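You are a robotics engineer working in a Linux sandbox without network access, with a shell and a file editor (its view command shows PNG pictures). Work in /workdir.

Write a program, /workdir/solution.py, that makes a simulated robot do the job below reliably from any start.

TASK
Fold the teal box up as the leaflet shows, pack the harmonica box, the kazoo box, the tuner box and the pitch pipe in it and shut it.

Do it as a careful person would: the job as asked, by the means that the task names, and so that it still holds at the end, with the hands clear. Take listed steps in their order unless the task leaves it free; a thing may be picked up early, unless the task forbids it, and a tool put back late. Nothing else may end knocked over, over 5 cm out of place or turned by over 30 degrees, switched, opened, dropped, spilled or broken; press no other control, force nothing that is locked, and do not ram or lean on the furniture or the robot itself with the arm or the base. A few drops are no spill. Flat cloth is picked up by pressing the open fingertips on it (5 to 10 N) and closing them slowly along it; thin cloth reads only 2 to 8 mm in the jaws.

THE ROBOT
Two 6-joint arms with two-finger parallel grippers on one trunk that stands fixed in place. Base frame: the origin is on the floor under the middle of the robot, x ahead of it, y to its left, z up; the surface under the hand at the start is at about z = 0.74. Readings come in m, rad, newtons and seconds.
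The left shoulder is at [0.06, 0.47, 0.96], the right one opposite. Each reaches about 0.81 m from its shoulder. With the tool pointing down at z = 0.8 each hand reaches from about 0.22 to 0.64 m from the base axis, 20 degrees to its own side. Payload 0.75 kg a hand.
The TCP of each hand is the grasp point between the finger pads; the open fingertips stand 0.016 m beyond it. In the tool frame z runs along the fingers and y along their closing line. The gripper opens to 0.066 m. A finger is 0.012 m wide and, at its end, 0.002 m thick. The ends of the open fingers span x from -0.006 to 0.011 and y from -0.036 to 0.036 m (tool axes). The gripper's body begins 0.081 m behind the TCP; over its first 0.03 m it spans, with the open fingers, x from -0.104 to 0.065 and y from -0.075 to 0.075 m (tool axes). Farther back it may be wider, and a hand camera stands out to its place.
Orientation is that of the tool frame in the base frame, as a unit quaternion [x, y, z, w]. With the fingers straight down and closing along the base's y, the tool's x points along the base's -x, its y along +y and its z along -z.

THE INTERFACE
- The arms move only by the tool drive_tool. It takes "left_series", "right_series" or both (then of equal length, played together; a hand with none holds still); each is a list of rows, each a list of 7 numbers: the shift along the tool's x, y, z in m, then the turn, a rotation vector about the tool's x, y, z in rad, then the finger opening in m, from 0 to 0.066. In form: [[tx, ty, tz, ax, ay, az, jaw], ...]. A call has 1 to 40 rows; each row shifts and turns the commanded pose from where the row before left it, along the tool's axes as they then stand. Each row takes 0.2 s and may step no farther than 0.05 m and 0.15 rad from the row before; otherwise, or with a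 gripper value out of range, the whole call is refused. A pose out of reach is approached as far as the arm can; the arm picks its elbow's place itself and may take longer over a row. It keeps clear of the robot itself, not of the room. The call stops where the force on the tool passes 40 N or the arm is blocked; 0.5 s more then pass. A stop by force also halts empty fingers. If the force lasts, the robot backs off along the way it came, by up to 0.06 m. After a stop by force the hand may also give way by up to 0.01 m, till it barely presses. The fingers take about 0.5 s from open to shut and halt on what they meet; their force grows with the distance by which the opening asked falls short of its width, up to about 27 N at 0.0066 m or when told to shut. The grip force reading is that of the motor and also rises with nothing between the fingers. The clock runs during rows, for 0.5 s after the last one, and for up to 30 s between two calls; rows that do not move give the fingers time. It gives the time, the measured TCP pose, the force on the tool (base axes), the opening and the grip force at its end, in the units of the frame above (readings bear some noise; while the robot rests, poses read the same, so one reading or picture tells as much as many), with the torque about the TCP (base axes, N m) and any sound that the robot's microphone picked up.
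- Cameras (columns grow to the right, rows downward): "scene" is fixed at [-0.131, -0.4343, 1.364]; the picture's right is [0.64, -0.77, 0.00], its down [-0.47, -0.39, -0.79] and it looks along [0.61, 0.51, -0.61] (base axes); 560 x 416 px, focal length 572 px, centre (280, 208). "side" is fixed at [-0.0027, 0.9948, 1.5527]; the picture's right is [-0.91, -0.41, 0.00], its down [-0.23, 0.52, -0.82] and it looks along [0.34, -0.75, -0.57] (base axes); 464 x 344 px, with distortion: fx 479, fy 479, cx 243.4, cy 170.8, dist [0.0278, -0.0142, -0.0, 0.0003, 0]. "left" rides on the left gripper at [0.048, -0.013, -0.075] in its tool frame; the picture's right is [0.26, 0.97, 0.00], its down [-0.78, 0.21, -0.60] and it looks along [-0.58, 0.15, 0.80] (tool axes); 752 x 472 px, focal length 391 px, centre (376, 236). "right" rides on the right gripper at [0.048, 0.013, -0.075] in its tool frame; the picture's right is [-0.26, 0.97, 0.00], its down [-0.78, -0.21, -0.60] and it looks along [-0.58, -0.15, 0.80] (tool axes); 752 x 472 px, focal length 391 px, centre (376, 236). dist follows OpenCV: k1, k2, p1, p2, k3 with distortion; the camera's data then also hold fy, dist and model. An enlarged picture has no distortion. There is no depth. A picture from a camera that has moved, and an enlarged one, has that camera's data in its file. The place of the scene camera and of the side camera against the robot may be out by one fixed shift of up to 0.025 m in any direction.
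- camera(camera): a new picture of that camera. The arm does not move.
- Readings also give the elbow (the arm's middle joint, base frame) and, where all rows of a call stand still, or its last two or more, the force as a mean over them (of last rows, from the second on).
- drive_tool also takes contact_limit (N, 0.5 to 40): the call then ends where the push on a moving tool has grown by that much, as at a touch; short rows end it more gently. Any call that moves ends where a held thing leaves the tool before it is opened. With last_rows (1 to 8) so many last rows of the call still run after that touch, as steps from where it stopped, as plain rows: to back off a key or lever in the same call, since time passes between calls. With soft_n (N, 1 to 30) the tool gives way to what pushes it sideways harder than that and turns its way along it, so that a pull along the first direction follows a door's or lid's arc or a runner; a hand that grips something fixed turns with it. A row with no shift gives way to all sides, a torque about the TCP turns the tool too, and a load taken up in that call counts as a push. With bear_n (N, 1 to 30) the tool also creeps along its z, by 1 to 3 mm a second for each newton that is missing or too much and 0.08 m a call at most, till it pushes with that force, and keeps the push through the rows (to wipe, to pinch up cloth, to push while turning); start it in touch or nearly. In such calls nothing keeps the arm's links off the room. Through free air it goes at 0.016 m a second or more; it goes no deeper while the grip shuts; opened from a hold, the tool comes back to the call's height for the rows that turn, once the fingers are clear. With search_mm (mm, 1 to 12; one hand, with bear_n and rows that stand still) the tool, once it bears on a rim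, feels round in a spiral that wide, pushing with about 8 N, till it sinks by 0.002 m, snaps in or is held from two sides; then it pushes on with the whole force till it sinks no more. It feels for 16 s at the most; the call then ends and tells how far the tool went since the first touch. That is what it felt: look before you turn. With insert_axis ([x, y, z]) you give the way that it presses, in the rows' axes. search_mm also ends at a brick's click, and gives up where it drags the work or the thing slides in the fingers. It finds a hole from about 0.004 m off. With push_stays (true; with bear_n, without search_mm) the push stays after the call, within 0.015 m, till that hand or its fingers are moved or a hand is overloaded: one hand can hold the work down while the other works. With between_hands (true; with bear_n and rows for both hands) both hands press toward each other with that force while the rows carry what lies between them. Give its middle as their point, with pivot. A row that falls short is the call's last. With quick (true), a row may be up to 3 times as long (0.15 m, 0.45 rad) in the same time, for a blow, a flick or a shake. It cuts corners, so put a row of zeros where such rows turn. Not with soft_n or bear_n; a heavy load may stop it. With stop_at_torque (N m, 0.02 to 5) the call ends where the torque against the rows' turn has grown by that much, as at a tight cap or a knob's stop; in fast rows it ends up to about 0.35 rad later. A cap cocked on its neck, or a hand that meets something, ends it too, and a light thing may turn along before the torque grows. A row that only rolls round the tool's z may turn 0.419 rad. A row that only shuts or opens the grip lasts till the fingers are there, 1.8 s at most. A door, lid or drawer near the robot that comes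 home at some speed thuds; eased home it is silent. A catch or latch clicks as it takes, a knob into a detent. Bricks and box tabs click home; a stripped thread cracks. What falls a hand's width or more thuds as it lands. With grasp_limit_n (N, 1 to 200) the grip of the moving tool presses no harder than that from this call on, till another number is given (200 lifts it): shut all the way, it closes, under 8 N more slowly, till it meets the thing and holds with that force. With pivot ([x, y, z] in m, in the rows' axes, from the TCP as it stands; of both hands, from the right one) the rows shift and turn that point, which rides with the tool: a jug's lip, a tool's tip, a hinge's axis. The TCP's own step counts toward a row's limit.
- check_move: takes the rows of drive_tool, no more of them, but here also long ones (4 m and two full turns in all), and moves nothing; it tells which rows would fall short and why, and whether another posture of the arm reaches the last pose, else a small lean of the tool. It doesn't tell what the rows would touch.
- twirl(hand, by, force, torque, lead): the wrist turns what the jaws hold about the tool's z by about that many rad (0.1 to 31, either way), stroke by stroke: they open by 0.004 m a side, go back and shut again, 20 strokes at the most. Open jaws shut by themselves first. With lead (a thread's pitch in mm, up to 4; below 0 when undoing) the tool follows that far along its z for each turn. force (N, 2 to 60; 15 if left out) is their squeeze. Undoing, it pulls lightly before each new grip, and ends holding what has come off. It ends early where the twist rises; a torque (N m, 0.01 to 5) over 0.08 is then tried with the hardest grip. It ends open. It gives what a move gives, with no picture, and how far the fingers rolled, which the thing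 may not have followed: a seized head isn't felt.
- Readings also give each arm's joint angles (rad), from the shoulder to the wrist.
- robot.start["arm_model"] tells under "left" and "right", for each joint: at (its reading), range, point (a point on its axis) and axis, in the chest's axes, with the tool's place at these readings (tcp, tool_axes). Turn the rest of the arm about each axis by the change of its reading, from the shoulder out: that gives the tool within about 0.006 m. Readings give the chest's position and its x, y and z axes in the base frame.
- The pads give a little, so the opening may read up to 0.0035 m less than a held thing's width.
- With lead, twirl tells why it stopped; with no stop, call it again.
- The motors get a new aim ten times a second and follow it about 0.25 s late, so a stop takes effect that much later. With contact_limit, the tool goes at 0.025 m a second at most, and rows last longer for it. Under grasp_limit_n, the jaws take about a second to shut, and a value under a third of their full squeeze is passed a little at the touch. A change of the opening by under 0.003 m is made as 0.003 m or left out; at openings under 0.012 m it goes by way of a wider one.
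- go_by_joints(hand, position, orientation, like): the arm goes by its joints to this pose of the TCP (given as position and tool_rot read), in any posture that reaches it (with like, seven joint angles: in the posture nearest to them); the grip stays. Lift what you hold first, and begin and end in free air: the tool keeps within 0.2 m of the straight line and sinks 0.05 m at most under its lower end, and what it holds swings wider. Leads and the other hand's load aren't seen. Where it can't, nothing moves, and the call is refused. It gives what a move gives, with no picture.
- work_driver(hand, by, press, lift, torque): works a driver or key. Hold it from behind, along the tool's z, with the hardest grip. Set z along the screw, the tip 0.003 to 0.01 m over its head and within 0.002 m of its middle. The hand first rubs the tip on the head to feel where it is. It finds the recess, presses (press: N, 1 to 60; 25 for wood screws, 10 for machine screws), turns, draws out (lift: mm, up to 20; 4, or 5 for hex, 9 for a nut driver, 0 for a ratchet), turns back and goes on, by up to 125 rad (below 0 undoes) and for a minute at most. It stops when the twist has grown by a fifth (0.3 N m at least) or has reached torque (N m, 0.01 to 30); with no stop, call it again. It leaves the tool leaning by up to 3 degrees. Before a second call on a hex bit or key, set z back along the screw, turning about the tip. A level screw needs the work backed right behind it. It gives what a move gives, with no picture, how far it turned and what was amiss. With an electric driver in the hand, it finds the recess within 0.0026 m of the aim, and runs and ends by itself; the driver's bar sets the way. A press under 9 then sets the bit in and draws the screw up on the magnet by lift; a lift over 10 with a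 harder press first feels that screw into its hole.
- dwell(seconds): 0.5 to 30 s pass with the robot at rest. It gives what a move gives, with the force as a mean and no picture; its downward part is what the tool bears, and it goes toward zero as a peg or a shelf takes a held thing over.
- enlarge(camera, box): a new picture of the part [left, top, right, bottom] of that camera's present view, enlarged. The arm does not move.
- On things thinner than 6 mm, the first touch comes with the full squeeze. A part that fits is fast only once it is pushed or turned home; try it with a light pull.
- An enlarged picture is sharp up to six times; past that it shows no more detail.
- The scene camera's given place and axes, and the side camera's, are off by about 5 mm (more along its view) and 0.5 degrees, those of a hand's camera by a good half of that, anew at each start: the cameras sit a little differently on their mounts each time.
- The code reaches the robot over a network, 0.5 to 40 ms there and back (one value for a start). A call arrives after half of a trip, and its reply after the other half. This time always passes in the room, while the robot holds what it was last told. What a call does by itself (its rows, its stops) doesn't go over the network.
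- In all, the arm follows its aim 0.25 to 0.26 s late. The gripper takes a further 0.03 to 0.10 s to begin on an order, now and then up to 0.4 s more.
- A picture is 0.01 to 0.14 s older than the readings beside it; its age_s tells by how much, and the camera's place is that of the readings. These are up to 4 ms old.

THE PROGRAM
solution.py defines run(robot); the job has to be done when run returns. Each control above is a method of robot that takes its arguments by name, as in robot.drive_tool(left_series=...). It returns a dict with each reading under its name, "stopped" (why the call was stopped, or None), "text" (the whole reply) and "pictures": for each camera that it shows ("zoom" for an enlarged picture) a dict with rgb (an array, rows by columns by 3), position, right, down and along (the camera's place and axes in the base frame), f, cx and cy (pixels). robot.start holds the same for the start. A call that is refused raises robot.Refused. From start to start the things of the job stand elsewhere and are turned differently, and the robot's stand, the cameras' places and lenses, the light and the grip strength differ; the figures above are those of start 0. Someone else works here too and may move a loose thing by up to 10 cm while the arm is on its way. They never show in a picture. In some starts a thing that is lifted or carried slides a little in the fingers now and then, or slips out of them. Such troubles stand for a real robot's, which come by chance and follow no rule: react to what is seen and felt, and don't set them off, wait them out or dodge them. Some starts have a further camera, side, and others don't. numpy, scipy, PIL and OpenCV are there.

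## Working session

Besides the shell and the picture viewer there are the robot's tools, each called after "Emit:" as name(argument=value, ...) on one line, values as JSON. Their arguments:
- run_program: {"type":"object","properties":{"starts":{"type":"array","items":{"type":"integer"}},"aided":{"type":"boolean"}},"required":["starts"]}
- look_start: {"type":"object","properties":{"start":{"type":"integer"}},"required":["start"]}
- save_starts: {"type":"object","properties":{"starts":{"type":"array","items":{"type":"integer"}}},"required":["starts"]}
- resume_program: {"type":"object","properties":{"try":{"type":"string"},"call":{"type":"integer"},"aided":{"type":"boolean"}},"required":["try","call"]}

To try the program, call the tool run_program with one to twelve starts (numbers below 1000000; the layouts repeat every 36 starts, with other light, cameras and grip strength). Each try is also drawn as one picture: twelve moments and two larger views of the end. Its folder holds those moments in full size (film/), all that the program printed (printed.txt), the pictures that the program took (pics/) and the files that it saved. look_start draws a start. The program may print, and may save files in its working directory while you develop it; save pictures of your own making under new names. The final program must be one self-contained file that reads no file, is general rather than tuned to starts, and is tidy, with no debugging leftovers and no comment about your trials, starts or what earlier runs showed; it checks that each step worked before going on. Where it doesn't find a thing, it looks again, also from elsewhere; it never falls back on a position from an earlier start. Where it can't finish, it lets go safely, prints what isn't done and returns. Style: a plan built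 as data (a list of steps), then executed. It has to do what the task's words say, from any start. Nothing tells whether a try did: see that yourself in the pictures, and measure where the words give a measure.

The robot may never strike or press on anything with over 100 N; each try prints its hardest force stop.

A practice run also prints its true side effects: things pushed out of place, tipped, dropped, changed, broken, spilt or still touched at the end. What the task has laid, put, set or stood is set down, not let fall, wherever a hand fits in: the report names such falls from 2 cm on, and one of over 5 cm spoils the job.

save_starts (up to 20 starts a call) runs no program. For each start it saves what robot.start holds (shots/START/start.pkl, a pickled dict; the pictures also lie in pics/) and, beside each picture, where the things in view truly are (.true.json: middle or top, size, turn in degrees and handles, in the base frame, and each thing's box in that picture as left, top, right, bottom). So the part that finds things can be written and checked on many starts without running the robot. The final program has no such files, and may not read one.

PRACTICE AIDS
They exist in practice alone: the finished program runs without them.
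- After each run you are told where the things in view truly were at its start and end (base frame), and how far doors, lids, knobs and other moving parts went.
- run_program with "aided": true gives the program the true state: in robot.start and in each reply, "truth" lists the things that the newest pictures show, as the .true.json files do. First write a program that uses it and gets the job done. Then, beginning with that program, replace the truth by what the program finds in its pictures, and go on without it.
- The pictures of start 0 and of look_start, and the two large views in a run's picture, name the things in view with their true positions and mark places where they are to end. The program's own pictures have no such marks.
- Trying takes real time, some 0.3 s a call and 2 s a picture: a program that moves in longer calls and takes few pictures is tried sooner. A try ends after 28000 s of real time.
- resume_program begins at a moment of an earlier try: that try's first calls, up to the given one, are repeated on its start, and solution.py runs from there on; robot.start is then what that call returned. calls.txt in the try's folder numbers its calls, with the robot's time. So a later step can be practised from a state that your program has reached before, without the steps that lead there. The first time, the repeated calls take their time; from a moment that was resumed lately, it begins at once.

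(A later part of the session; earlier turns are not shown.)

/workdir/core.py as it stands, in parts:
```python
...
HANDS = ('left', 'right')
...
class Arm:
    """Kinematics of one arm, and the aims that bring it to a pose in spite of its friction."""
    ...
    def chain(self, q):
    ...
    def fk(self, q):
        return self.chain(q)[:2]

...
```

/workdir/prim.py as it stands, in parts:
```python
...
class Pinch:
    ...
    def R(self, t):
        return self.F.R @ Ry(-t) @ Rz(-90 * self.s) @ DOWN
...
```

```bash
cd /workdir; cat > an5.py <<'EOF'
import pickle,numpy as np
exec(open('core.py').read())
np.set_printoptions(precision=2,suppress=True,linewidth=170)
st=pickle.load(open('shots/2/start.pkl','rb'))
for run in ('020_start2','020_start38'):
    rec=pickle.load(open(f'runs/{run}/rec.pkl','rb'))
    A={h:Arm(h,st) for h in HANDS}
    rows=[]
    for r in rec:
        a=A[r['h']]; p,R,axes,points=a.chain(r['q']); w=p-0.2*R[:,2]
        X=np.array([[axes[j]@np.cross(w-points[j],r['F']),axes[j]@np.cross(p-w,r['F']),axes[j]@r['T']] for j in range(6)])
        g=lambda c,k0:np.array([axes[j]@np.cross(c-points[j],[0,0,-9.81]) if j<=k0 else 0 for j in range(6)])
        G=np.array([g(points[2],1),g(points[4],3),g(p,5)-g(points[4],5)])
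        rows.append((r['tag'],r['h'],(r['q']-r['aim'])*1000,X,G,r,a))
    ok=[r for r in rows if r[0] in('free','down','press','sync') and r[1]=='left']
    print(run)
    for j in range(6):
        X=np.array([np.r_[r[3][j],r[4][:,j],1] for r in ok]); y=np.array([r[2][j] for r in ok])
        c=np.linalg.lstsq(X,y,rcond=1e-2)[0]; print(j,c,'rms',np.std(y-X@c).round(2),'of',np.std(y).round(2))
    if run[-1]=='2':
      for r in rows:
        a=r[6]
        if r[1]=='left': print(r[0],r[2].round(0),'miss',((a.fk(r[5]['q'])[0]-a.fk(r[5]['goal'])[0])*1000).round(1),np.array(r[5]['F']),np.array(r[5]['T']))
EOF
python3 an5.py
```

```text
020_start2
0 [ 7.51  1.59  8.23  0.    0.    0.   -0.14] rms 3.59 of 4.77
1 [ 3.48 -0.51  6.21 -5.72  5.87 -3.54 -2.27] rms 5.56 of 19.56
2 [ 2.27  2.6   3.62 -0.    5.06 -2.38 -6.11] rms 5.34 of 11.64
3 [-0.01 13.51 15.54 -0.   -0.    7.08  1.93] rms 5.85 of 8.8
4 [-0.02  1.16 13.48  0.    0.   -1.68  1.4 ] rms 7.14 of 8.53
5 [ 0.15 -0.33 45.6   0.    0.    0.05  0.83] rms 6.69 of 8.35
free [ 7.  6. -6.  9. 14.  5.] miss [-1.9 -2.1  0.2] [ 0.1 -1.8  4.2] [0.06 0.14 0.12]
free [ 10.  24.  -7. -11.   8.   8.] miss [ 0.4 -1.7  0.5] [ 9.1 -6.4 -1. ] [ 0.18  0.15 -0.1 ]
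free [-4.  4. 15.  7.  1.  1.] miss [ 0.7 -0.2  0.2] [-7.2  8.7  1.4] [0.01 0.14 0.15]
free [-1.  4. 18. -8. -8.  3.] miss [ 1.5  1.6 -0.9] [-9.8  6.5 -1.5] [ 0.   -0.26 -0.03]
free [-1.  6. 11. -0. -2. -8.] miss [ 0.9 -0.3  0.4] [-10.1   9.6  -1.5] [-0.18 -0.19 -0.02]
free [ 0.  6. 11. -9. -3.  9.] miss [1.5 1.6 0. ] [-12.5   3.4  -2.3] [ 0.07 -0.24  0.06]
free [-6. 22. -1.  6.  3.  3.] miss [1.  0.3 0.2] [ 9.5 -6.7 -0.8] [0.03 0.21 0.02]
free [ 0.  3. 20. -5. -9. -5.] miss [ 0.5  1.  -0.9] [-11.4   4.8  -1. ] [ 0.08 -0.2   0.01]
free [ 0.  9. -2.  9.  6.  4.] miss [-1.5 -1.5 -2.2] [ 1.  -1.9  5.5] [0.07 0.22 0.13]
free [-6.  5. 16. -6. -8. -2.] miss [ 1.9  3.5 -0.8] [-16.3   5.1  -0.9] [ 0.07 -0.18 -0.04]
free [  2.  39.  -4. -12.   2.  -1.] miss [ 1.7  1.6 -0.9] [15.9 -5.2 -3.9] [ 0.12  0.19 -0.14]
free [ 0. -2. 31.  8. -9.  2.] miss [-2.9 -0.4 -0.9] [-15.8  13.1  -1.2] [-0.24 -0.08 -0.02]
free [ 7. 22. -5. -6.  8.  7.] miss [-0.1 -1.4  0.9] [ 8.6 -6.1 -0.6] [ 0.13  0.02 -0.09]
free [-2. -3. 20.  3. -4.  0.] miss [-0.5  0.5  1.8] [-7.9  5.5  1.7] [-0.2  -0.12  0.06]
free [  5.  18.   2. -16.   4.  17.] miss [-0.9  1.1  1.1] [10.5 -5.8 -4.5] [ 0.06  0.17 -0.21]
free [-2. 26. -8.  3.  9.  1.] miss [ 1.2 -1.3  0.9] [10.2 -7.1 -4.2] [ 0.05  0.29 -0.02]
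free [-2.  7. -9. -2. 10. -4.] miss [ 1.4 -2.   0.7] [ 1.3 -1.1  4.8] [ 0.23  0.13 -0.1 ]
down [-2.  3. -0.  1.  4. -2.] miss [-0.1 -0.5  0.5] [ 0.3 -0.2  5. ] [ 0.24  0.14 -0.13]
press [-0. -8. -6. -0.  3.  1.] miss [ 0.2 -1.1 -0. ] [ 3.  -3.  11.8] [ 0.14 -0.11  0.01]
press [ -0. -21.  -9.  -0.  -0.   1.] miss [ 0.3 -0.5 -0.9] [-1.5  1.7 25.2] [-0.05 -1.11  0.07]
press [  7. -18.   0.   7.  13.   3.] miss [ 0.8 -0.5 -1. ] [-8.5  7.2 24.3] [ 0.19 -0.46  0.17]
press [ -7. -25. -18.  -5. -12.  -4.] miss [-0.5 -0.5 -0.7] [ 3.4 -2.4 22.5] [-0.06 -1.27 -0.13]
press [  6. -25. -19.   6. -10.  -7.] miss [ 0.   0.2 -0.9] [ 1.8 -6.3 22.5] [-0.25 -0.92 -0.02]
press [ -5. -17.   1.  -7.  12.   3.] miss [-0.1 -0.9 -0.8] [-2.3  3.9 21.4] [ 0.34 -0.58 -0.11]
press [-0. -5. -0.  1. -3.  5.] miss [-0.2 -0.8 -0.4] [ 1. -1. 11.] [-0.01 -0.71  0.  ]
free [-2. 25. 14.  1. -6. -0.] miss [ 1.5 -0.9  1.4] [ 0.4 -1.2 -8.1] [-0.22 -0.13  0.07]
free [ 4.  4. 11. -5.  1.  4.] miss [-3.   0.8 -2.7] [-8.1  3.4  3.5] [ 0.19  0.19 -0.13]
down [ 2.  1. 15. -4.  7.  7.] miss [-3.1  1.7 -0.7] [-12.3   5.9   9.3] [ 0.27  0.18 -0.15]
press [  1. -15.   7.   7.   9.   7.] miss [-1.7  1.3 -1. ] [-5.4  2.8 18.3] [ 0.37  0.04 -0.04]
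press [  1. -34.  -1.  15.  12.   7.] miss [-0.9  1.3 -1.8] [-0.2  0.3 27.7] [ 0.61 -0.49  0.01]
press [  8. -29.   7.  19.  30.  18.] miss [-0.8  1.3 -2.1] [-15.2   7.6  28. ] [0.42 0.1  0.1 ]
press [ -6. -38. -11.  14.  -3.  18.] miss [-1.2  0.9 -1.7] [12.4 -5.  26.5] [ 0.56 -0.62  0.06]
press [ 11. -36.  -6.  35.   5.   9.] miss [-0.7  0.9 -1.4] [11.  -6.7 26.2] [ 0.25 -0.12  0.06]
press [-11. -31.   2.   2.  18.  23.] miss [-0.2  1.1 -1.8] [ 2.3  2.9 27.8] [ 0.74 -0.15 -0.07]
press [  1. -10.  10.   5.   4.  20.] miss [-1.4  0.9 -1.1] [-10.3   5.1  12.6] [ 0.19 -0.35  0.21]
free [ 1. 32. 25.  2. -8. -5.] miss [-0.2  0.9  2. ] [ 2.4 -1.5 -6.1] [-0.15 -0.15  0.08]
free [ 3. -1.  6.  2. -4. -3.] miss [-0.1  0.1  1. ] [ 1.6 -0.2  3.6] [ 0.    0.18 -0.12]
down [ 2.  2.  6.  2. -1. -2.] miss [-0.9  0.6 -0.2] [-1.7 -0.3  5.5] [-0.02  0.25 -0.17]
press [ 2. -7. -2. 11. -5. -7.] miss [-1.1  0.6 -1.5] [-0.8  1.6 16.9] [ 0.41  0.44 -0.16]
press [  0. -22. -12.  15.  -5. -11.] miss [-1.2  1.1 -1.6] [-1.8 -0.8 20.9] [0.43 0.09 0.13]
press [  6. -17.  -0.   9.  12.  -4.] miss [-0.4  0.6 -1.2] [-8.5  2.7 24.1] [ 0.56  0.62 -0.13]
press [ -6. -27. -27.   3. -14.  -9.] miss [-2.2  1.9 -1.6] [12.4 -4.  18.3] [ 0.64 -0.26 -0.14]
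press [  9. -24. -14.  15.   1. -12.] miss [-2.1  1.8 -2.1] [ 6.6 -4.1 20.3] [ 0.57  0.44 -0.24]
press [ -7. -22.  -3.   2. -11. -11.] miss [-2.9  1.3 -1.8] [ 2.2 -0.4 16.1] [ 0.6  -0.14 -0.03]
press [ 0. -5.  0.  1.  1. -4.] miss [-1.6  1.4 -1.1] [-4.4  0.5  7.1] [ 0.14 -0.2   0.14]
free [ -5.  27.  15.   7.   0. -13.] miss [0.7 1.8 0.2] [-0.3 -0.6 -8.9] [-0.02 -0.21  0.13]
stop! [0. 0. 0. 0. 0. 0.] miss [0. 0. 0.] [0.4 0.7 4.6] [ 0.35  0.17 -0.04]
after [ 3. 14. 11.  1. -6.  1.] miss [ 3.5 -2.9  6.5] [-0.5 -0.2 -8.5] [-0.04 -0.24  0.14]
after [ 6. 10. 17. -3. -7.  3.] miss [ 0.9 -2.8  6.2] [ 0.8 -0.3 -8.6] [-0.02 -0.21  0.12]
after [  1. -10.  10.  -3.   5.  -6.] miss [ 3.4 -2.2  7.3] [-8.4  4.   2.8] [-0.04  0.26  0.01]
sync [ 0.  5. -2. -5.  2.  2.] miss [0. 0. 0.] [ 1.1 -1.1  5.4] [ 0.1   0.04 -0.09]
free [ 0. 31. -2.  1.  0. -9.] miss [ 1.   0.4 -1.1] [10.3 -3.4 -6.2] [ 0.04  0.22 -0.16]
after [ 0.  4. -1. -9.  6.  8.] miss [ 0.1  0.9 -0.1] [-0.8  0.2  5.1] [ 0.02  0.18 -0.17]
after [ 0. 29. 10.  4. -1. -8.] miss [ 1.8 -0.2  0.7] [ 0.6 -0.4 -8.7] [-0.03 -0.18  0.14]
after [ -2.   7.   8.   4.   7. -10.] miss [ 2.1 -1.2  0.9] [-7.9  3.4  3.3] [-0.06  0.28  0.01]
sync [ 0.  4. -0. -1. -3.  0.] miss [0. 0. 0.] [ 0.3 -0.9  2.9] [ 0.   -0.22  0.13]
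020_start38
0 [ 8.17  2.46 13.79  0.    0.    0.   -1.15] rms 3.28 of 5.13
1 [ 3.18 -0.64  3.31 -6.37  6.42 -2.6  -2.8 ] rms 5.19 of 18.9
2 [ 3.54  1.48  2.41 -0.    1.2  -2.18  5.17] rms 4.42 of 11.82
3 [-0.01 14.57 17.3   0.   -0.    7.91  1.87] rms 5.2 of 8.75
4 [-0.02  1.91 14.85  0.   -0.   -3.87 -0.77] rms 8.57 of 10.57
5 [ 0.17 -0.41 55.42  0.    0.    0.08  1.41] rms 6.57 of 8.94
```

```bash
cd /workdir; for g in egl osmesa; do MUJOCO_GL=$g timeout 60 python3 -c "
import mujoco
m=mujoco.MjModel.from_xml_string('<mujoco><worldbody><geom size=\"1\"/></worldbody></mujoco>');r=mujoco.Renderer(m,100,100);r.update_scene(mujoco.MjData(m));print('$g ok',r.render().shape)" 2>&1 | tail -1; done; python3 -c "
import pickle;s=pickle.load(open('shots/2/start.pkl','rb'));print(list(s.keys()));print(s['text'][-600:])"; which gcc cc clang; python3 -c "import numba" 2>&1 | tail -1; python3 - <<'EOF'
import json,glob
T={}
for f in glob.glob('shots/17/pics/*.true.json'):
    for t in json.load(open(f))['things']: T[t['name']]=t
for k,t in T.items(): print({a:b for a,b in t.items() if a!='box'})
EOF
```

```text
AttributeError: 'NoneType' object has no attribute 'eglQueryString'
AttributeError: 'NoneType' object has no attribute 'glGetError'
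['stopped', 'text', 'clock', 'left_position', 'left_tool_rot', 'left_ft_force', 'left_ft_torque', 'left_finger_gap', 'left_grip_force', 'left_joint angles', 'left_elbow', 'right_position', 'right_tool_rot', 'right_ft_force', 'right_ft_torque', 'right_finger_gap', 'right_grip_force', 'right_joint angles', 'right_elbow', 'chest position', 'chest axes', 'pictures', 'arm_model']
0.4, -0.4]
left_ft_torque: [0.04, 0.03, 0.01]
left_finger_gap: 0.066
left_grip_force: 0.0
left_joint angles: [1.075, 0.428, 0.0, 0.929, 0.003, 1.801, 1.07]
left_elbow: [0.145, 0.313, 1.208]
right_position: [0.354, -0.2212, 1.028]
right_tool_rot: [-0.001, 1.0, -0.005, -0.005]
right_ft_force: [0.0, 0.6, -0.4]
right_ft_torque: [0.07, -0.01, -0.01]
right_finger_gap: 0.066
right_grip_force: 0.0
right_joint angles: [0.703, 0.101, 0.0, 1.553, 0.0, 1.504, 0.7]
right_elbow: [0.128, -0.4121, 1.253]
chest position: [0.0001, 0.0, 0.96]
chest axes: [[1.0, -0.0004, 0.0], [0.0004, 1.0, 0.0], [0.0, 0.0, 1.0]]
ModuleNotFoundError: No module named 'numba'
{'name': 'teal box', 'centre': [0.37, 0.276, 0.741], 'size': [0.193, 0.153, 0.003], 'yaw': -1.0, 'tilt': 0, 'foot_top_z': [0.74, 0.743]}
{'name': 'harmonica box', 'centre': [0.385, -0.05, 0.759], 'size': [0.108, 0.034, 0.023], 'yaw': -116.0, 'tilt': 0, 'foot_top_z': [0.748, 0.771]}
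{'name': 'teal box inside', 'top': [0.37, 0.278, 0.743], 'size': [0.166, 0.116], 'yaw': -1.0}
{'name': 'kazoo box', 'centre': [0.452, -0.08, 0.759], 'size': [0.1, 0.03, 0.022], 'yaw': -113.0, 'tilt': 0, 'foot_top_z': [0.748, 0.77]}
{'name': 'tuner box', 'centre': [0.317, -0.019, 0.759], 'size': [0.062, 0.044, 0.022], 'yaw': -119.0, 'tilt': 0, 'foot_top_z': [0.748, 0.77]}
{'name': 'pitch pipe', 'centre': [0.522, -0.111, 0.757], 'size': [0.048, 0.048, 0.019], 'yaw': -114.0, 'tilt': 0, 'foot_top_z': [0.748, 0.767]}
{'name': 'teal box right side', 'centre': [0.491, 0.275, 0.741], 'moves': 'turns', 'axis': [-0.01, -1.0, 0.0], 'pivot': [0.467, 0.275, 0.741], 'now': 0.0, 'shut_open': [90.0, 0.0]}
{'name': 'teal box right back ear', 'centre': [0.492, 0.375, 0.741], 'handles': [[0.488, 0.396, 0.741]], 'moves': 'turns', 'axis': [1.0, -0.01, 0.0], 'pivot': [0.492, 0.348, 0.741], 'now': 0.0, 'shut_open': [90.0, 0.0]}
{'name': 'goods board', 'centre': [0.422, -0.066, 0.744], 'size': [0.13, 0.3, 0.008], 'yaw': -114.0, 'tilt': 0, 'foot_top_z': [0.74, 0.748]}
{'name': 'teal box back wall', 'centre': [0.371, 0.377, 0.741], 'moves': 'turns', 'axis': [1.0, -0.01, 0.0], 'pivot': [0.371, 0.353, 0.741], 'now': -0.0, 'shut_open': [90.0, 0.0]}
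{'name': 'teal box right lid wing', 'centre': [0.482, 0.474, 0.741], 'handles': [[0.496, 0.485, 0.741]], 'moves': 'turns', 'axis': [-0.01, -1.0, 0.0], 'pivot': [0.464, 0.472, 0.741], 'now': 0.0, 'shut_open': [90.0, 0.0]}
{'name': 'teal box right front ear', 'centre': [0.49, 0.172, 0.741], 'handles': [[0.485, 0.15, 0.741]], 'moves': 'turns', 'axis': [-1.0, 0.01, 0.0], 'pivot': [0.491, 0.202, 0.741], 'now': -0.0, 'shut_open': [90.0, 0.0]}
{'name': 'teal box front wall', 'centre': [0.369, 0.175, 0.741], 'moves': 'turns', 'axis': [-1.0, 0.01, 0.0], 'pivot': [0.369, 0.2, 0.741], 'now': -0.0, 'shut_open': [90.0, 0.0]}
{'name': 'teal box lid', 'centre': [0.372, 0.472, 0.741], 'moves': 'turns', 'axis': [1.0, -0.01, 0.0], 'pivot': [0.371, 0.401, 0.741], 'now': 0.0, 'shut_open': [90.0, 0.0]}
{'name': 'teal box wall top', 'centre': [0.369, 0.148, 0.741], 'moves': 'turns', 'axis': [-1.0, 0.01, 0.0], 'pivot': [0.369, 0.152, 0.741], 'now': -0.0, 'shut_open': [90.0, 0.0]}
{'name': 'teal box left side', 'centre': [0.249, 0.277, 0.741], 'moves': 'turns', 'axis': [0.01, 1.0, 0.0], 'pivot': [0.274, 0.277, 0.741], 'now': 0.0, 'shut_open': [90.0, 0.0]}which: no gcc in (/usr/local/sbin:/usr/local/bin:/usr/sbin:/usr/bin:/sbin:/bin)
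which: no cc in (/usr/local/sbin:/usr/local/bin:/usr/sbin:/usr/bin:/sbin:/bin)
which: no clang in (/usr/local/sbin:/usr/local/bin:/usr/sbin:/usr/bin:/sbin:/bin)
```

```bash
cd /workdir && ls -la
```

```text
total 136
drwxr-xr-x  7 agent agent  4096 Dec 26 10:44 .
drwxr-xr-x 22 root  root   4096 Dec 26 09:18 ..
-rw-r--r--  1 agent agent   757 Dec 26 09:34 an1.py
-rw-r--r--  1 agent agent  1288 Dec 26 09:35 an2.py
-rw-r--r--  1 agent agent  3245 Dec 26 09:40 an3.py
-rw-r--r--  1 agent agent   936 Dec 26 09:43 an4.py
-rw-r--r--  1 agent agent  1310 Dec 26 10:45 an5.py
-rw-r--r--  1 agent agent  8232 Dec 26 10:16 core.py
-rw-r--r--  1 agent agent  2595 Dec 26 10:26 dev.py
-rw-r--r--  1 agent agent  1616 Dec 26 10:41 exp.py
-rw-r--r--  1 agent agent  1684 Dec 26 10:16 fake.py
-rw-r--r--  1 agent agent   173 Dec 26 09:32 last.sh
-rw-r--r--  1 agent agent  6239 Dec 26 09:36 lib0.py
-rw-r--r--  1 agent agent    88 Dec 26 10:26 mk.sh
-rw-r--r--  1 agent agent   662 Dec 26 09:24 mont.py
-rw-r--r--  1 agent agent  1341 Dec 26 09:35 outl.py
drwxr-xr-x  2 agent agent  4096 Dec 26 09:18 pics
-rw-r--r--  1 agent agent  3287 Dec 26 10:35 prim.py
-rw-r--r--  1 agent agent  1780 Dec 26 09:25 rect.py
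drwxr-xr-x 22 agent agent  4096 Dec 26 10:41 runs
drwxr-xr-x 22 agent agent  4096 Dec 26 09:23 shots
-rw-r--r--  1 agent agent 15730 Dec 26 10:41 solution.py
drwxr-xr-x  3 agent agent  4096 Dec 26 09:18 start0
drwxr-xr-x  2 agent agent  4096 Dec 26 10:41 tmp
-rw-r--r--  1 agent agent  1639 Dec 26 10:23 top.py
-rw-r--r--  1 agent agent  3063 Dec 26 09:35 vis0.py
```

```bash
cd /workdir && cat core.py && cat dev.py && cat prim.py && cat exp.py
```

```text
import numpy as np
from scipy.spatial.transform import Rotation as Rot

HANDS = ('left', 'right')
UP = np.array([0.0, 0.0, 1.0])
DOWN = np.diag([-1.0, 1.0, -1.0])
OPEN = 0.066
JOINTS = [0, 1, 3, 4, 5, 6]


def turn(v):
    v = np.asarray(v, float)
    a = np.sqrt(v @ v)
    if a < 1e-12:
        return np.eye(3)
    x, y, z = v / a
    K = np.array([[0, -z, y], [z, 0, -x], [-y, x, 0]])
    return np.eye(3) + np.sin(a) * K + (1 - np.cos(a)) * K @ K


def turn_of(R):
    return Rot.from_matrix(R).as_rotvec()


def unit(v):
    v = np.asarray(v, float)
    return v / np.linalg.norm(v)


def Rx(deg):
    return turn([np.radians(deg), 0, 0])


def Ry(deg):
    return turn([0, np.radians(deg), 0])


def Rz(deg):
    return turn([0, 0, np.radians(deg)])


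class Unreachable(Exception):
    pass


class Arm:
    """Kinematics of one arm, and the aims that bring it to a pose in spite of its friction."""
    GIVE = np.array([5, 5.6, 6.4, 20, 20, 50]) / 1000
    MAX_REACH = 0.596

    def __init__(self, name, start):
        model, chest = start['arm_model'][name], np.array(start['chest position'])
        self.name = name
        self.q0 = np.array(model['at'])[JOINTS]
        self.points = np.array(model['point'])[JOINTS] + chest
        self.axes = np.array([unit(model['axis'][j]) for j in JOINTS])
        self.limits = np.array(model['range'])[JOINTS]
        self.p0 = np.array(model['tcp']) + chest
        self.R0 = Rot.from_matrix(np.array(model['tool_axes']).T).as_matrix()
        self.shoulder = self.points[1]
        self.offset = np.zeros(6)
        self.q = self.q0.copy()
        self.goal = self.q0.copy()
        self.aim = self.fk(self.q0)
        self.sense = np.zeros(6)
        self.trim = np.zeros(6)
        self.push = np.zeros(3)
        self.jaw = OPEN

    def chain(self, q):
        R, t, axes, points = np.eye(3), np.zeros(3), [], []
        for axis, point, angle in zip(self.axes, self.points, q - self.q0):
            axes.append(R @ axis)
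            points.append(R @ point + t)
            r = turn(axis * angle)
            t, R = t + R @ (point - r @ point), R @ r
        return R @ self.p0 + t, R @ self.R0, np.array(axes), np.array(points)

    def fk(self, q):
        return self.chain(q)[:2]

    def jacobian(self, q):
        p, R, axes, points = self.chain(q)
        return p, R, np.vstack([np.cross(axes, p - points).T, axes.T])

    def ik(self, p, R, q):
        if np.linalg.norm(p - 0.2 * R[:, 2] - self.shoulder) > self.MAX_REACH:
            raise Unreachable('%s arm: too far' % self.name)
        q = np.array(q, float)
        for _ in range(60):
            p1, R1, J = self.jacobian(q)
            e = np.r_[p - p1, turn_of(R @ R1.T)]
            if np.abs(e).max() < 2e-5:
                if (q < self.limits[:, 0] + 0.04).any() or (q > self.limits[:, 1] - 0.04).any():
                    raise Unreachable('%s arm: joint at its end %s' % (self.name, q))
                return q
            d = np.linalg.solve(J.T @ J + 1e-6 * np.eye(6), J.T @ e)
            q += d * min(1, 0.3 / np.abs(d).max())
        raise Unreachable('%s arm: no posture' % self.name)

    def pose(self):
        return self.fk(self.q + self.offset)

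    def target(self):
        return self.fk(self.goal + self.offset)

    def lag(self, q):
        """Middle and half width of the band in which each joint comes to rest beside its aim."""
        p, R, axes, points = self.chain(q)
        masses = [(0.8, 0.3 * points[1] + 0.7 * points[2]), (0.9, points[3]), (0.7, p - 0.11 * R[:, 2])]
        load = sum(9.81 * m * np.linalg.norm((c - self.shoulder)[:2]) for m, c in masses)
        half = 0.00205 * load
        return np.array([0, 0.004 + half, 0.008, 0, 0, 0]), np.array([0.002, half, 0.008, 0.003, 0.004, 0.0035])

    def row(self, q, jaw, push):
        """The row that takes the joints on to q while the tool pushes with the force push."""
        self.sense = np.clip(self.sense + (q - self.goal) / 0.002, -1, 1)
        self.goal, self.jaw, self.push = q, jaw, push
        middle, half = self.lag(q)
        aim = q - middle + half * self.sense + self.trim + self.GIVE * (self.jacobian(q)[2][:3].T @ push)
        (p0, R0), (p1, R1) = self.aim, self.fk(aim)
        self.aim = p1, R1
        return [float(x) for x in np.r_[R0.T @ (p1 - p0), turn_of(R0.T @ R1), jaw]]


class Rig:
    def __init__(self, robot):
        self.robot = robot
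        self.arm = {h: Arm(h, robot.start) for h in HANDS}
        self.note(robot.start)

    def note(self, reply):
        if 'clock' in reply:
            self.last = reply
            for h, arm in self.arm.items():
                arm.q = np.array(reply[h + '_joint angles'])[JOINTS]
        return reply

    def sync(self, hand, q=None):
        """Go by the joints, which also makes the commanded pose known again."""
        arm = self.arm[hand]
        q = arm.q if q is None else q
        p, R = arm.fk(q)
        self.note(self.robot.go_by_joints(hand=hand, position=p.tolist(), orientation=Rot.from_matrix(R).as_quat().tolist(),
                                          like=np.insert(q, 2, 0.0).tolist()))
        arm.aim, arm.goal, arm.trim, arm.push = (p, R), arm.q.copy(), np.zeros(6), np.zeros(3)

    def path(self, hand, marks, step=0.025):
        """Joint rows through marks, each (position, rotation, jaw, push); None keeps a value."""
        arm = self.arm[hand]
        (p0, R0), jaw0, push0, q, rows = arm.target(), arm.jaw, arm.push, arm.goal, []
        for mark in marks:
            mark = tuple(mark) + (None,) * (5 - len(mark))
            p, R, jaw, push, pace = (a if m is None else m for m, a in zip(mark, (p0, R0, jaw0, push0, step)))
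            p, push, w = np.asarray(p, float), np.asarray(push, float), turn_of(R @ R0.T)
            n = max(1, int(np.ceil(max(np.linalg.norm(p - p0) / pace, np.linalg.norm(w) / min(0.1, pace * 10),
                                       np.linalg.norm(push - push0) / 6))))
            for u in np.arange(1, n + 1) / n:
                q = arm.ik(p0 + (p - p0) * u, turn(w * u) @ R0, q + arm.offset) - arm.offset
                rows.append((q, jaw0 + (jaw - jaw0) * u, push0 + (push - push0) * u))
            p0, R0, jaw0, push0 = p, R, jaw, push
        return rows

    def play(self, paths, **options):
        n = max(len(rows) for rows in paths.values())
        for i in range(0, n, 40):
            before = {h: dict(vars(self.arm[h])) for h in paths}
            series = {h + '_series': [self.arm[h].row(*rows[min(k, len(rows) - 1)]) for k in range(i, min(n, i + 40))]
                      for h, rows in paths.items()}
            verdict = self.robot.check_move(**series)['text']
            if 'short' in verdict:
                for h in paths:
                    vars(self.arm[h]).update(before[h])
                raise Unreachable(verdict)
            reply = self.note(self.robot.drive_tool(**series, **options))
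            if reply['stopped']:
                for h in paths:
                    arm = self.arm[h]
                    arm.aim, arm.goal, arm.trim, arm.push = arm.fk(arm.q), arm.q.copy(), np.zeros(6), np.zeros(3)
                return reply['stopped']

    def move(self, hand, *marks, step=0.025, **options):
        return self.play({hand: self.path(hand, marks, step)}, **options)

    def both(self, left, right, step=0.025):
        return self.play({'left': self.path('left', left, step), 'right': self.path('right', right, step)})

    def settle(self, hand, tolerance=0.0012, tries=4):
        """Trim the aim till the free hand stands where it was sent."""
        arm = self.arm[hand]
        goal = arm.goal.copy()
        for _ in range(tries):
            miss = arm.target()[0] - arm.pose()[0]
            if np.linalg.norm(miss) < tolerance:
                break
            d = goal - arm.q
            d[:3] = np.linalg.solve(arm.jacobian(arm.q)[2][:3, :3], miss)
            d[3:] = 0
            middle, half = arm.lag(goal)
            onward = np.where(np.abs(d) > 0.0012, np.sign(d), arm.sense)
            arm.trim = np.clip(arm.trim + np.where(onward * arm.sense > 0, 0.9, 0.6) * d, -0.02, 0.02)
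            arm.sense = onward
            self.play({hand: [(goal, arm.jaw, arm.push)]})
import pickle
LOG=open('log.txt','w')
def log(*a):
    print(*[np.round(x,4) if isinstance(x,(np.ndarray,float)) else x for x in a],file=LOG); LOG.flush()
CAL2={'left':[-0.4,-1.9,7.1,-4.8,-13.9,-34.4],'right':[-15.6,-10.9,9.9,54.5,-13.2,-9.8]}
class Dev(Rig):
    def __init__(s,robot):
        s.truth={}; s.n=-1; s.hist={}
        Rig.__init__(s,robot)
        for h in HANDS: s.arm[h].offset=np.array(CAL2[h])/1000
    def note(s,r):
        s.n+=1
        for t in r.get('truth',[]): s.truth[t['name']]=t
        s.cur={t['name'] for t in r.get('truth',[])}
        if r['stopped']: log('STOP',r['stopped'])
        elif 'clock' in r and not r['text'].strip().split('\n')[-1].startswith(('chest','stops so far')): log('TEXT',r['text'].strip().split('\n')[-1])
        return Rig.note(s,r)
    def cam(s,c,box=None):
        r=s.note(s.robot.enlarge(camera=c,box=[float(x) for x in box]) if box is not None else s.robot.camera(camera=c))
        return r['pictures']['zoom' if box is not None else c]
    def zoom(s,P,size,cam='scene'):
        c=s.robot.start['pictures'][cam]; d=np.array(P)-c['position']; z=d@c['along']
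        u=c['cx']+c['f']*(d@c['right'])/z; v=c['cy']+c['f']*(d@c['down'])/z; w=size*c['f']/z/2
        H,W=c['rgb'].shape[:2]; h=w*H/W; u=np.clip(u,w,W-w); v=np.clip(v,h,H-h)
        return s.cam(cam,[u-w,v-h,u+w,v+h])
class Box:
    def __init__(s,b):
        t=b.truth['teal box']; s.p=np.array([t['centre'][0],t['centre'][1],0.74]); s.R=Rz(t['yaw'])
    def P(s,x,y,z): return s.p+s.R@np.array([x,y,z])/1000
    def inv(s,p): return s.R.T@(p-s.p)*1000
def tipoff(side,j): return np.array([0.002,side*j/2,0.016])
def tcp(P,R,side=0,j=0): return P-R@tipoff(side,j)
def tip(b,h,side=0):
    p,R=b.arm[h].pose(); return p+R@tipoff(side,b.last[h+'_finger_gap'])
SH={'left side':'LS','right side':'RS','front wall':'FW','back wall':'BW','left front ear':'LF','right front ear':'RF','left back ear':'LB','right back ear':'RB','wall top':'WT','inner wall':'IW','lid':'LID','lid flap':'FL','left lid wing':'LW','right lid wing':'RW'}
def state(b,tag='',h=None,side=0,extra=''):
    t=b.truth['teal box']
    s=' '.join('%s=%.0f%s'%(v,b.truth['teal box '+k]['now'],'' if 'teal box '+k in b.cur else '?') for k,v in SH.items() if 'teal box '+k in b.truth and abs(b.truth['teal box '+k]['now'])>0.6)
    e=extra
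    if h: e=' tip %s F %s'%(' '.join('%.1f'%x for x in Box(b).inv(tip(b,h,side))),' '.join('%.0f'%x for x in b.last[h+'_ft_force']))
    log('#%d'%b.n,tag,'box %d,%d,%d'%(t['centre'][0]*1000,t['centre'][1]*1000,t['yaw']),'tilt%d'%t['tilt'] if t['tilt'] else '',s,e)
class Frame:
    """A place on the table; coordinates in it are in mm."""
    def __init__(self, p, yaw):
        self.p, self.yaw, self.R = np.array([p[0], p[1], 0.74]), yaw, Rz(yaw)
    def at(self, x, y, z=0):
        return self.p + self.R @ np.array([x, y, z]) / 1000
    def local(self, p):
        return self.R.T @ (p - self.p) * 1000
    def sub(self, x, y, yaw):
        return Frame(self.at(x, y), self.yaw + yaw)

def boxframe(b):
    t = b.truth['teal box']; return Frame(t['centre'], t['yaw'])

class Pinch:
    """Hand astride a crease: frame x points inward; the inner finger stands on the card."""
    def __init__(self, b, hand, frame, flip):
        self.b, self.hand, self.F, self.s = b, hand, frame, flip
    def R(self, t):
        return self.F.R @ Ry(-t) @ Rz(-90 * self.s) @ DOWN
    def inner(self, u, z, t, gap, jaw=None, push=None):
        R = self.R(t)
        return tcp(self.F.at(u, 0, z), R, self.s, gap / 1000), R, max(0, gap if jaw is None else jaw) / 1000, None if push is None else self.F.R @ [0.25 * push, 0, -push]
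    def outer(self, u, z, t, gap, jaw=None, push=None):
        R = self.R(t)
        return tcp(self.F.at(u, 0, z), R, -self.s, gap / 1000), R, max(0, gap if jaw is None else jaw) / 1000, None if push is None else self.F.R @ [0.25 * push, 0, -push]
    def mid(self, u, z, t, jaw, push=None):
        R = self.R(t)
        return tcp(self.F.at(u, 0, z), R), R, max(0, jaw) / 1000, None if push is None else [0, 0, -push]
    def held(self, th, r, jaw=0, push=None, slack=4):
        a = np.radians(th)
        return self.mid(-r * np.cos(a), 1.5 + r * np.sin(a), 90 - th - slack, jaw, push)
    def gap(self): return self.b.last[self.hand + '_finger_gap'] * 1000
    def grip(self): return self.b.last[self.hand + '_grip_force']
    def torque(self): return np.array(self.b.last[self.hand + '_ft_torque']) @ self.F.R[:, 1]
    def go(self, *marks, **k): return self.b.move(self.hand, *marks, **k)
    def st(self, tag):
        f = lambda s: ','.join('%.1f' % x for x in self.F.local(tip(self.b, self.hand, s))[[0, 2]])
        state(self.b, tag, extra='out %s in %s gap %.1f grip %.1f F %s tq %.2f' % (f(-self.s), f(self.s), self.gap(), self.grip(), ','.join('%.0f' % x for x in self.F.R.T @ self.b.last[self.hand + '_ft_force']), self.torque()))
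    def roll(self, u, t):
        for _ in range(3):
            g = self.gap(); self.go(self.inner(u, 3.5, t, g, g - 9, 13), step=0.008)
            if g - self.gap() < 4: break
    def touch(self, u, t):
        for _ in range(12):
            g = self.gap(); self.go(self.inner(u, 3.5, t, max(0, g - 5), g - 9), (None,), step=0.004)
            if self.grip() > 4 or g < 12: break
    def lift(self, u):
        t = 3.5
        self.go(self.inner(u, 70, t, 66), self.inner(u, 14, t, 66)); self.b.settle(self.hand)
        self.go(self.inner(u, 4, t, 66), (None, None, None, [0, 0, -13]), step=0.004); self.st('down')
        while self.torque() > -0.05 and t > -1:
            t -= 0.5; self.go(self.inner(u, 4, t, 66))
        self.go(*[self.inner(u, 4, t, 66, 54)] * 3, grasp_limit_n=9); self.st('close')
        g = self.gap()
        self.go(*[self.inner(u, 3.5, t - k, g, g - 9) for k in np.r_[0.25:2.1:0.25, 2.5:6.1:0.5]]); self.st('slow')
        return g - self.gap() < 5

REC=[]
def run(robot):
    b=Dev(robot); rng=np.random.default_rng(1)
    for h in HANDS: b.sync(h)
    def rec(h,tag):
        a=b.arm[h]; r=b.last
        REC.append(dict(h=h,tag=tag,aim=a.ik(*a.aim,a.q),q=a.q.copy(),F=r[h+'_ft_force'],T=r[h+'_ft_torque'],goal=a.goal.copy(),p=r[h+'_position'],rot=r[h+'_tool_rot']))
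        pickle.dump(REC,open('rec.pkl','wb'))
    def mv(h,tag,*m,**k):
        try: s=b.move(h,*m,**k); rec(h,tag+('!' if s else '')); return s
        except Unreachable as e: log(tag,str(e)[:100])
    for h,y,n in (('left',0.25,16),('right',-0.33,8)):
        for i in range(n):
            R=Rz(rng.uniform(-90,40))@Rx(rng.uniform(-30,30))@Ry(rng.uniform(-25,25))@DOWN
            mv(h,'free',([rng.uniform(0.3,0.5),y+rng.uniform(-0.1,0.1),rng.uniform(0.83,0.95)],R,0.066),step=0.04)
    h='left'
    for x,y,t,yaw in ((0.30,0.2,-10,0),(0.48,0.2,-30,30),(0.4,0.33,20,-60)):
        a=Pinch(b,h,Frame((x,y),yaw),1); f=a.inner if t<0 else a.outer
        mv(h,'free',f(0,60,t,66),f(0,12,t,66)); mv(h,'down',f(0,3,t,66),step=0.004)
        for F in ([0,0,-6],[0,0,-13],[5,0,-13],[-5,0,-13],[0,5,-13],[0,-5,-13],[0,0,-4]):
            mv(h,'press',(None,None,None,F))
        mv(h,'free',f(0,60,t,66,push=0))
    mv(h,'stop',f(0,15,t,66),f(0,-10,t,66),step=0.004,contact_limit=12)
    mv(h,'after',f(0,30,t,66)); mv(h,'after',f(0,60,t,66)); mv(h,'after',f(30,50,t,66))
    b.sync(h); rec(h,'sync'); mv(h,'free',f(0,40,t,66))
    mv(h,'stop',f(0,15,t,66),f(0,-20,t,66),step=0.004)
    mv(h,'after',f(0,30,t,66)); mv(h,'after',f(0,60,t,66)); mv(h,'after',f(30,50,t,66))
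    b.sync(h); rec(h,'sync')
```

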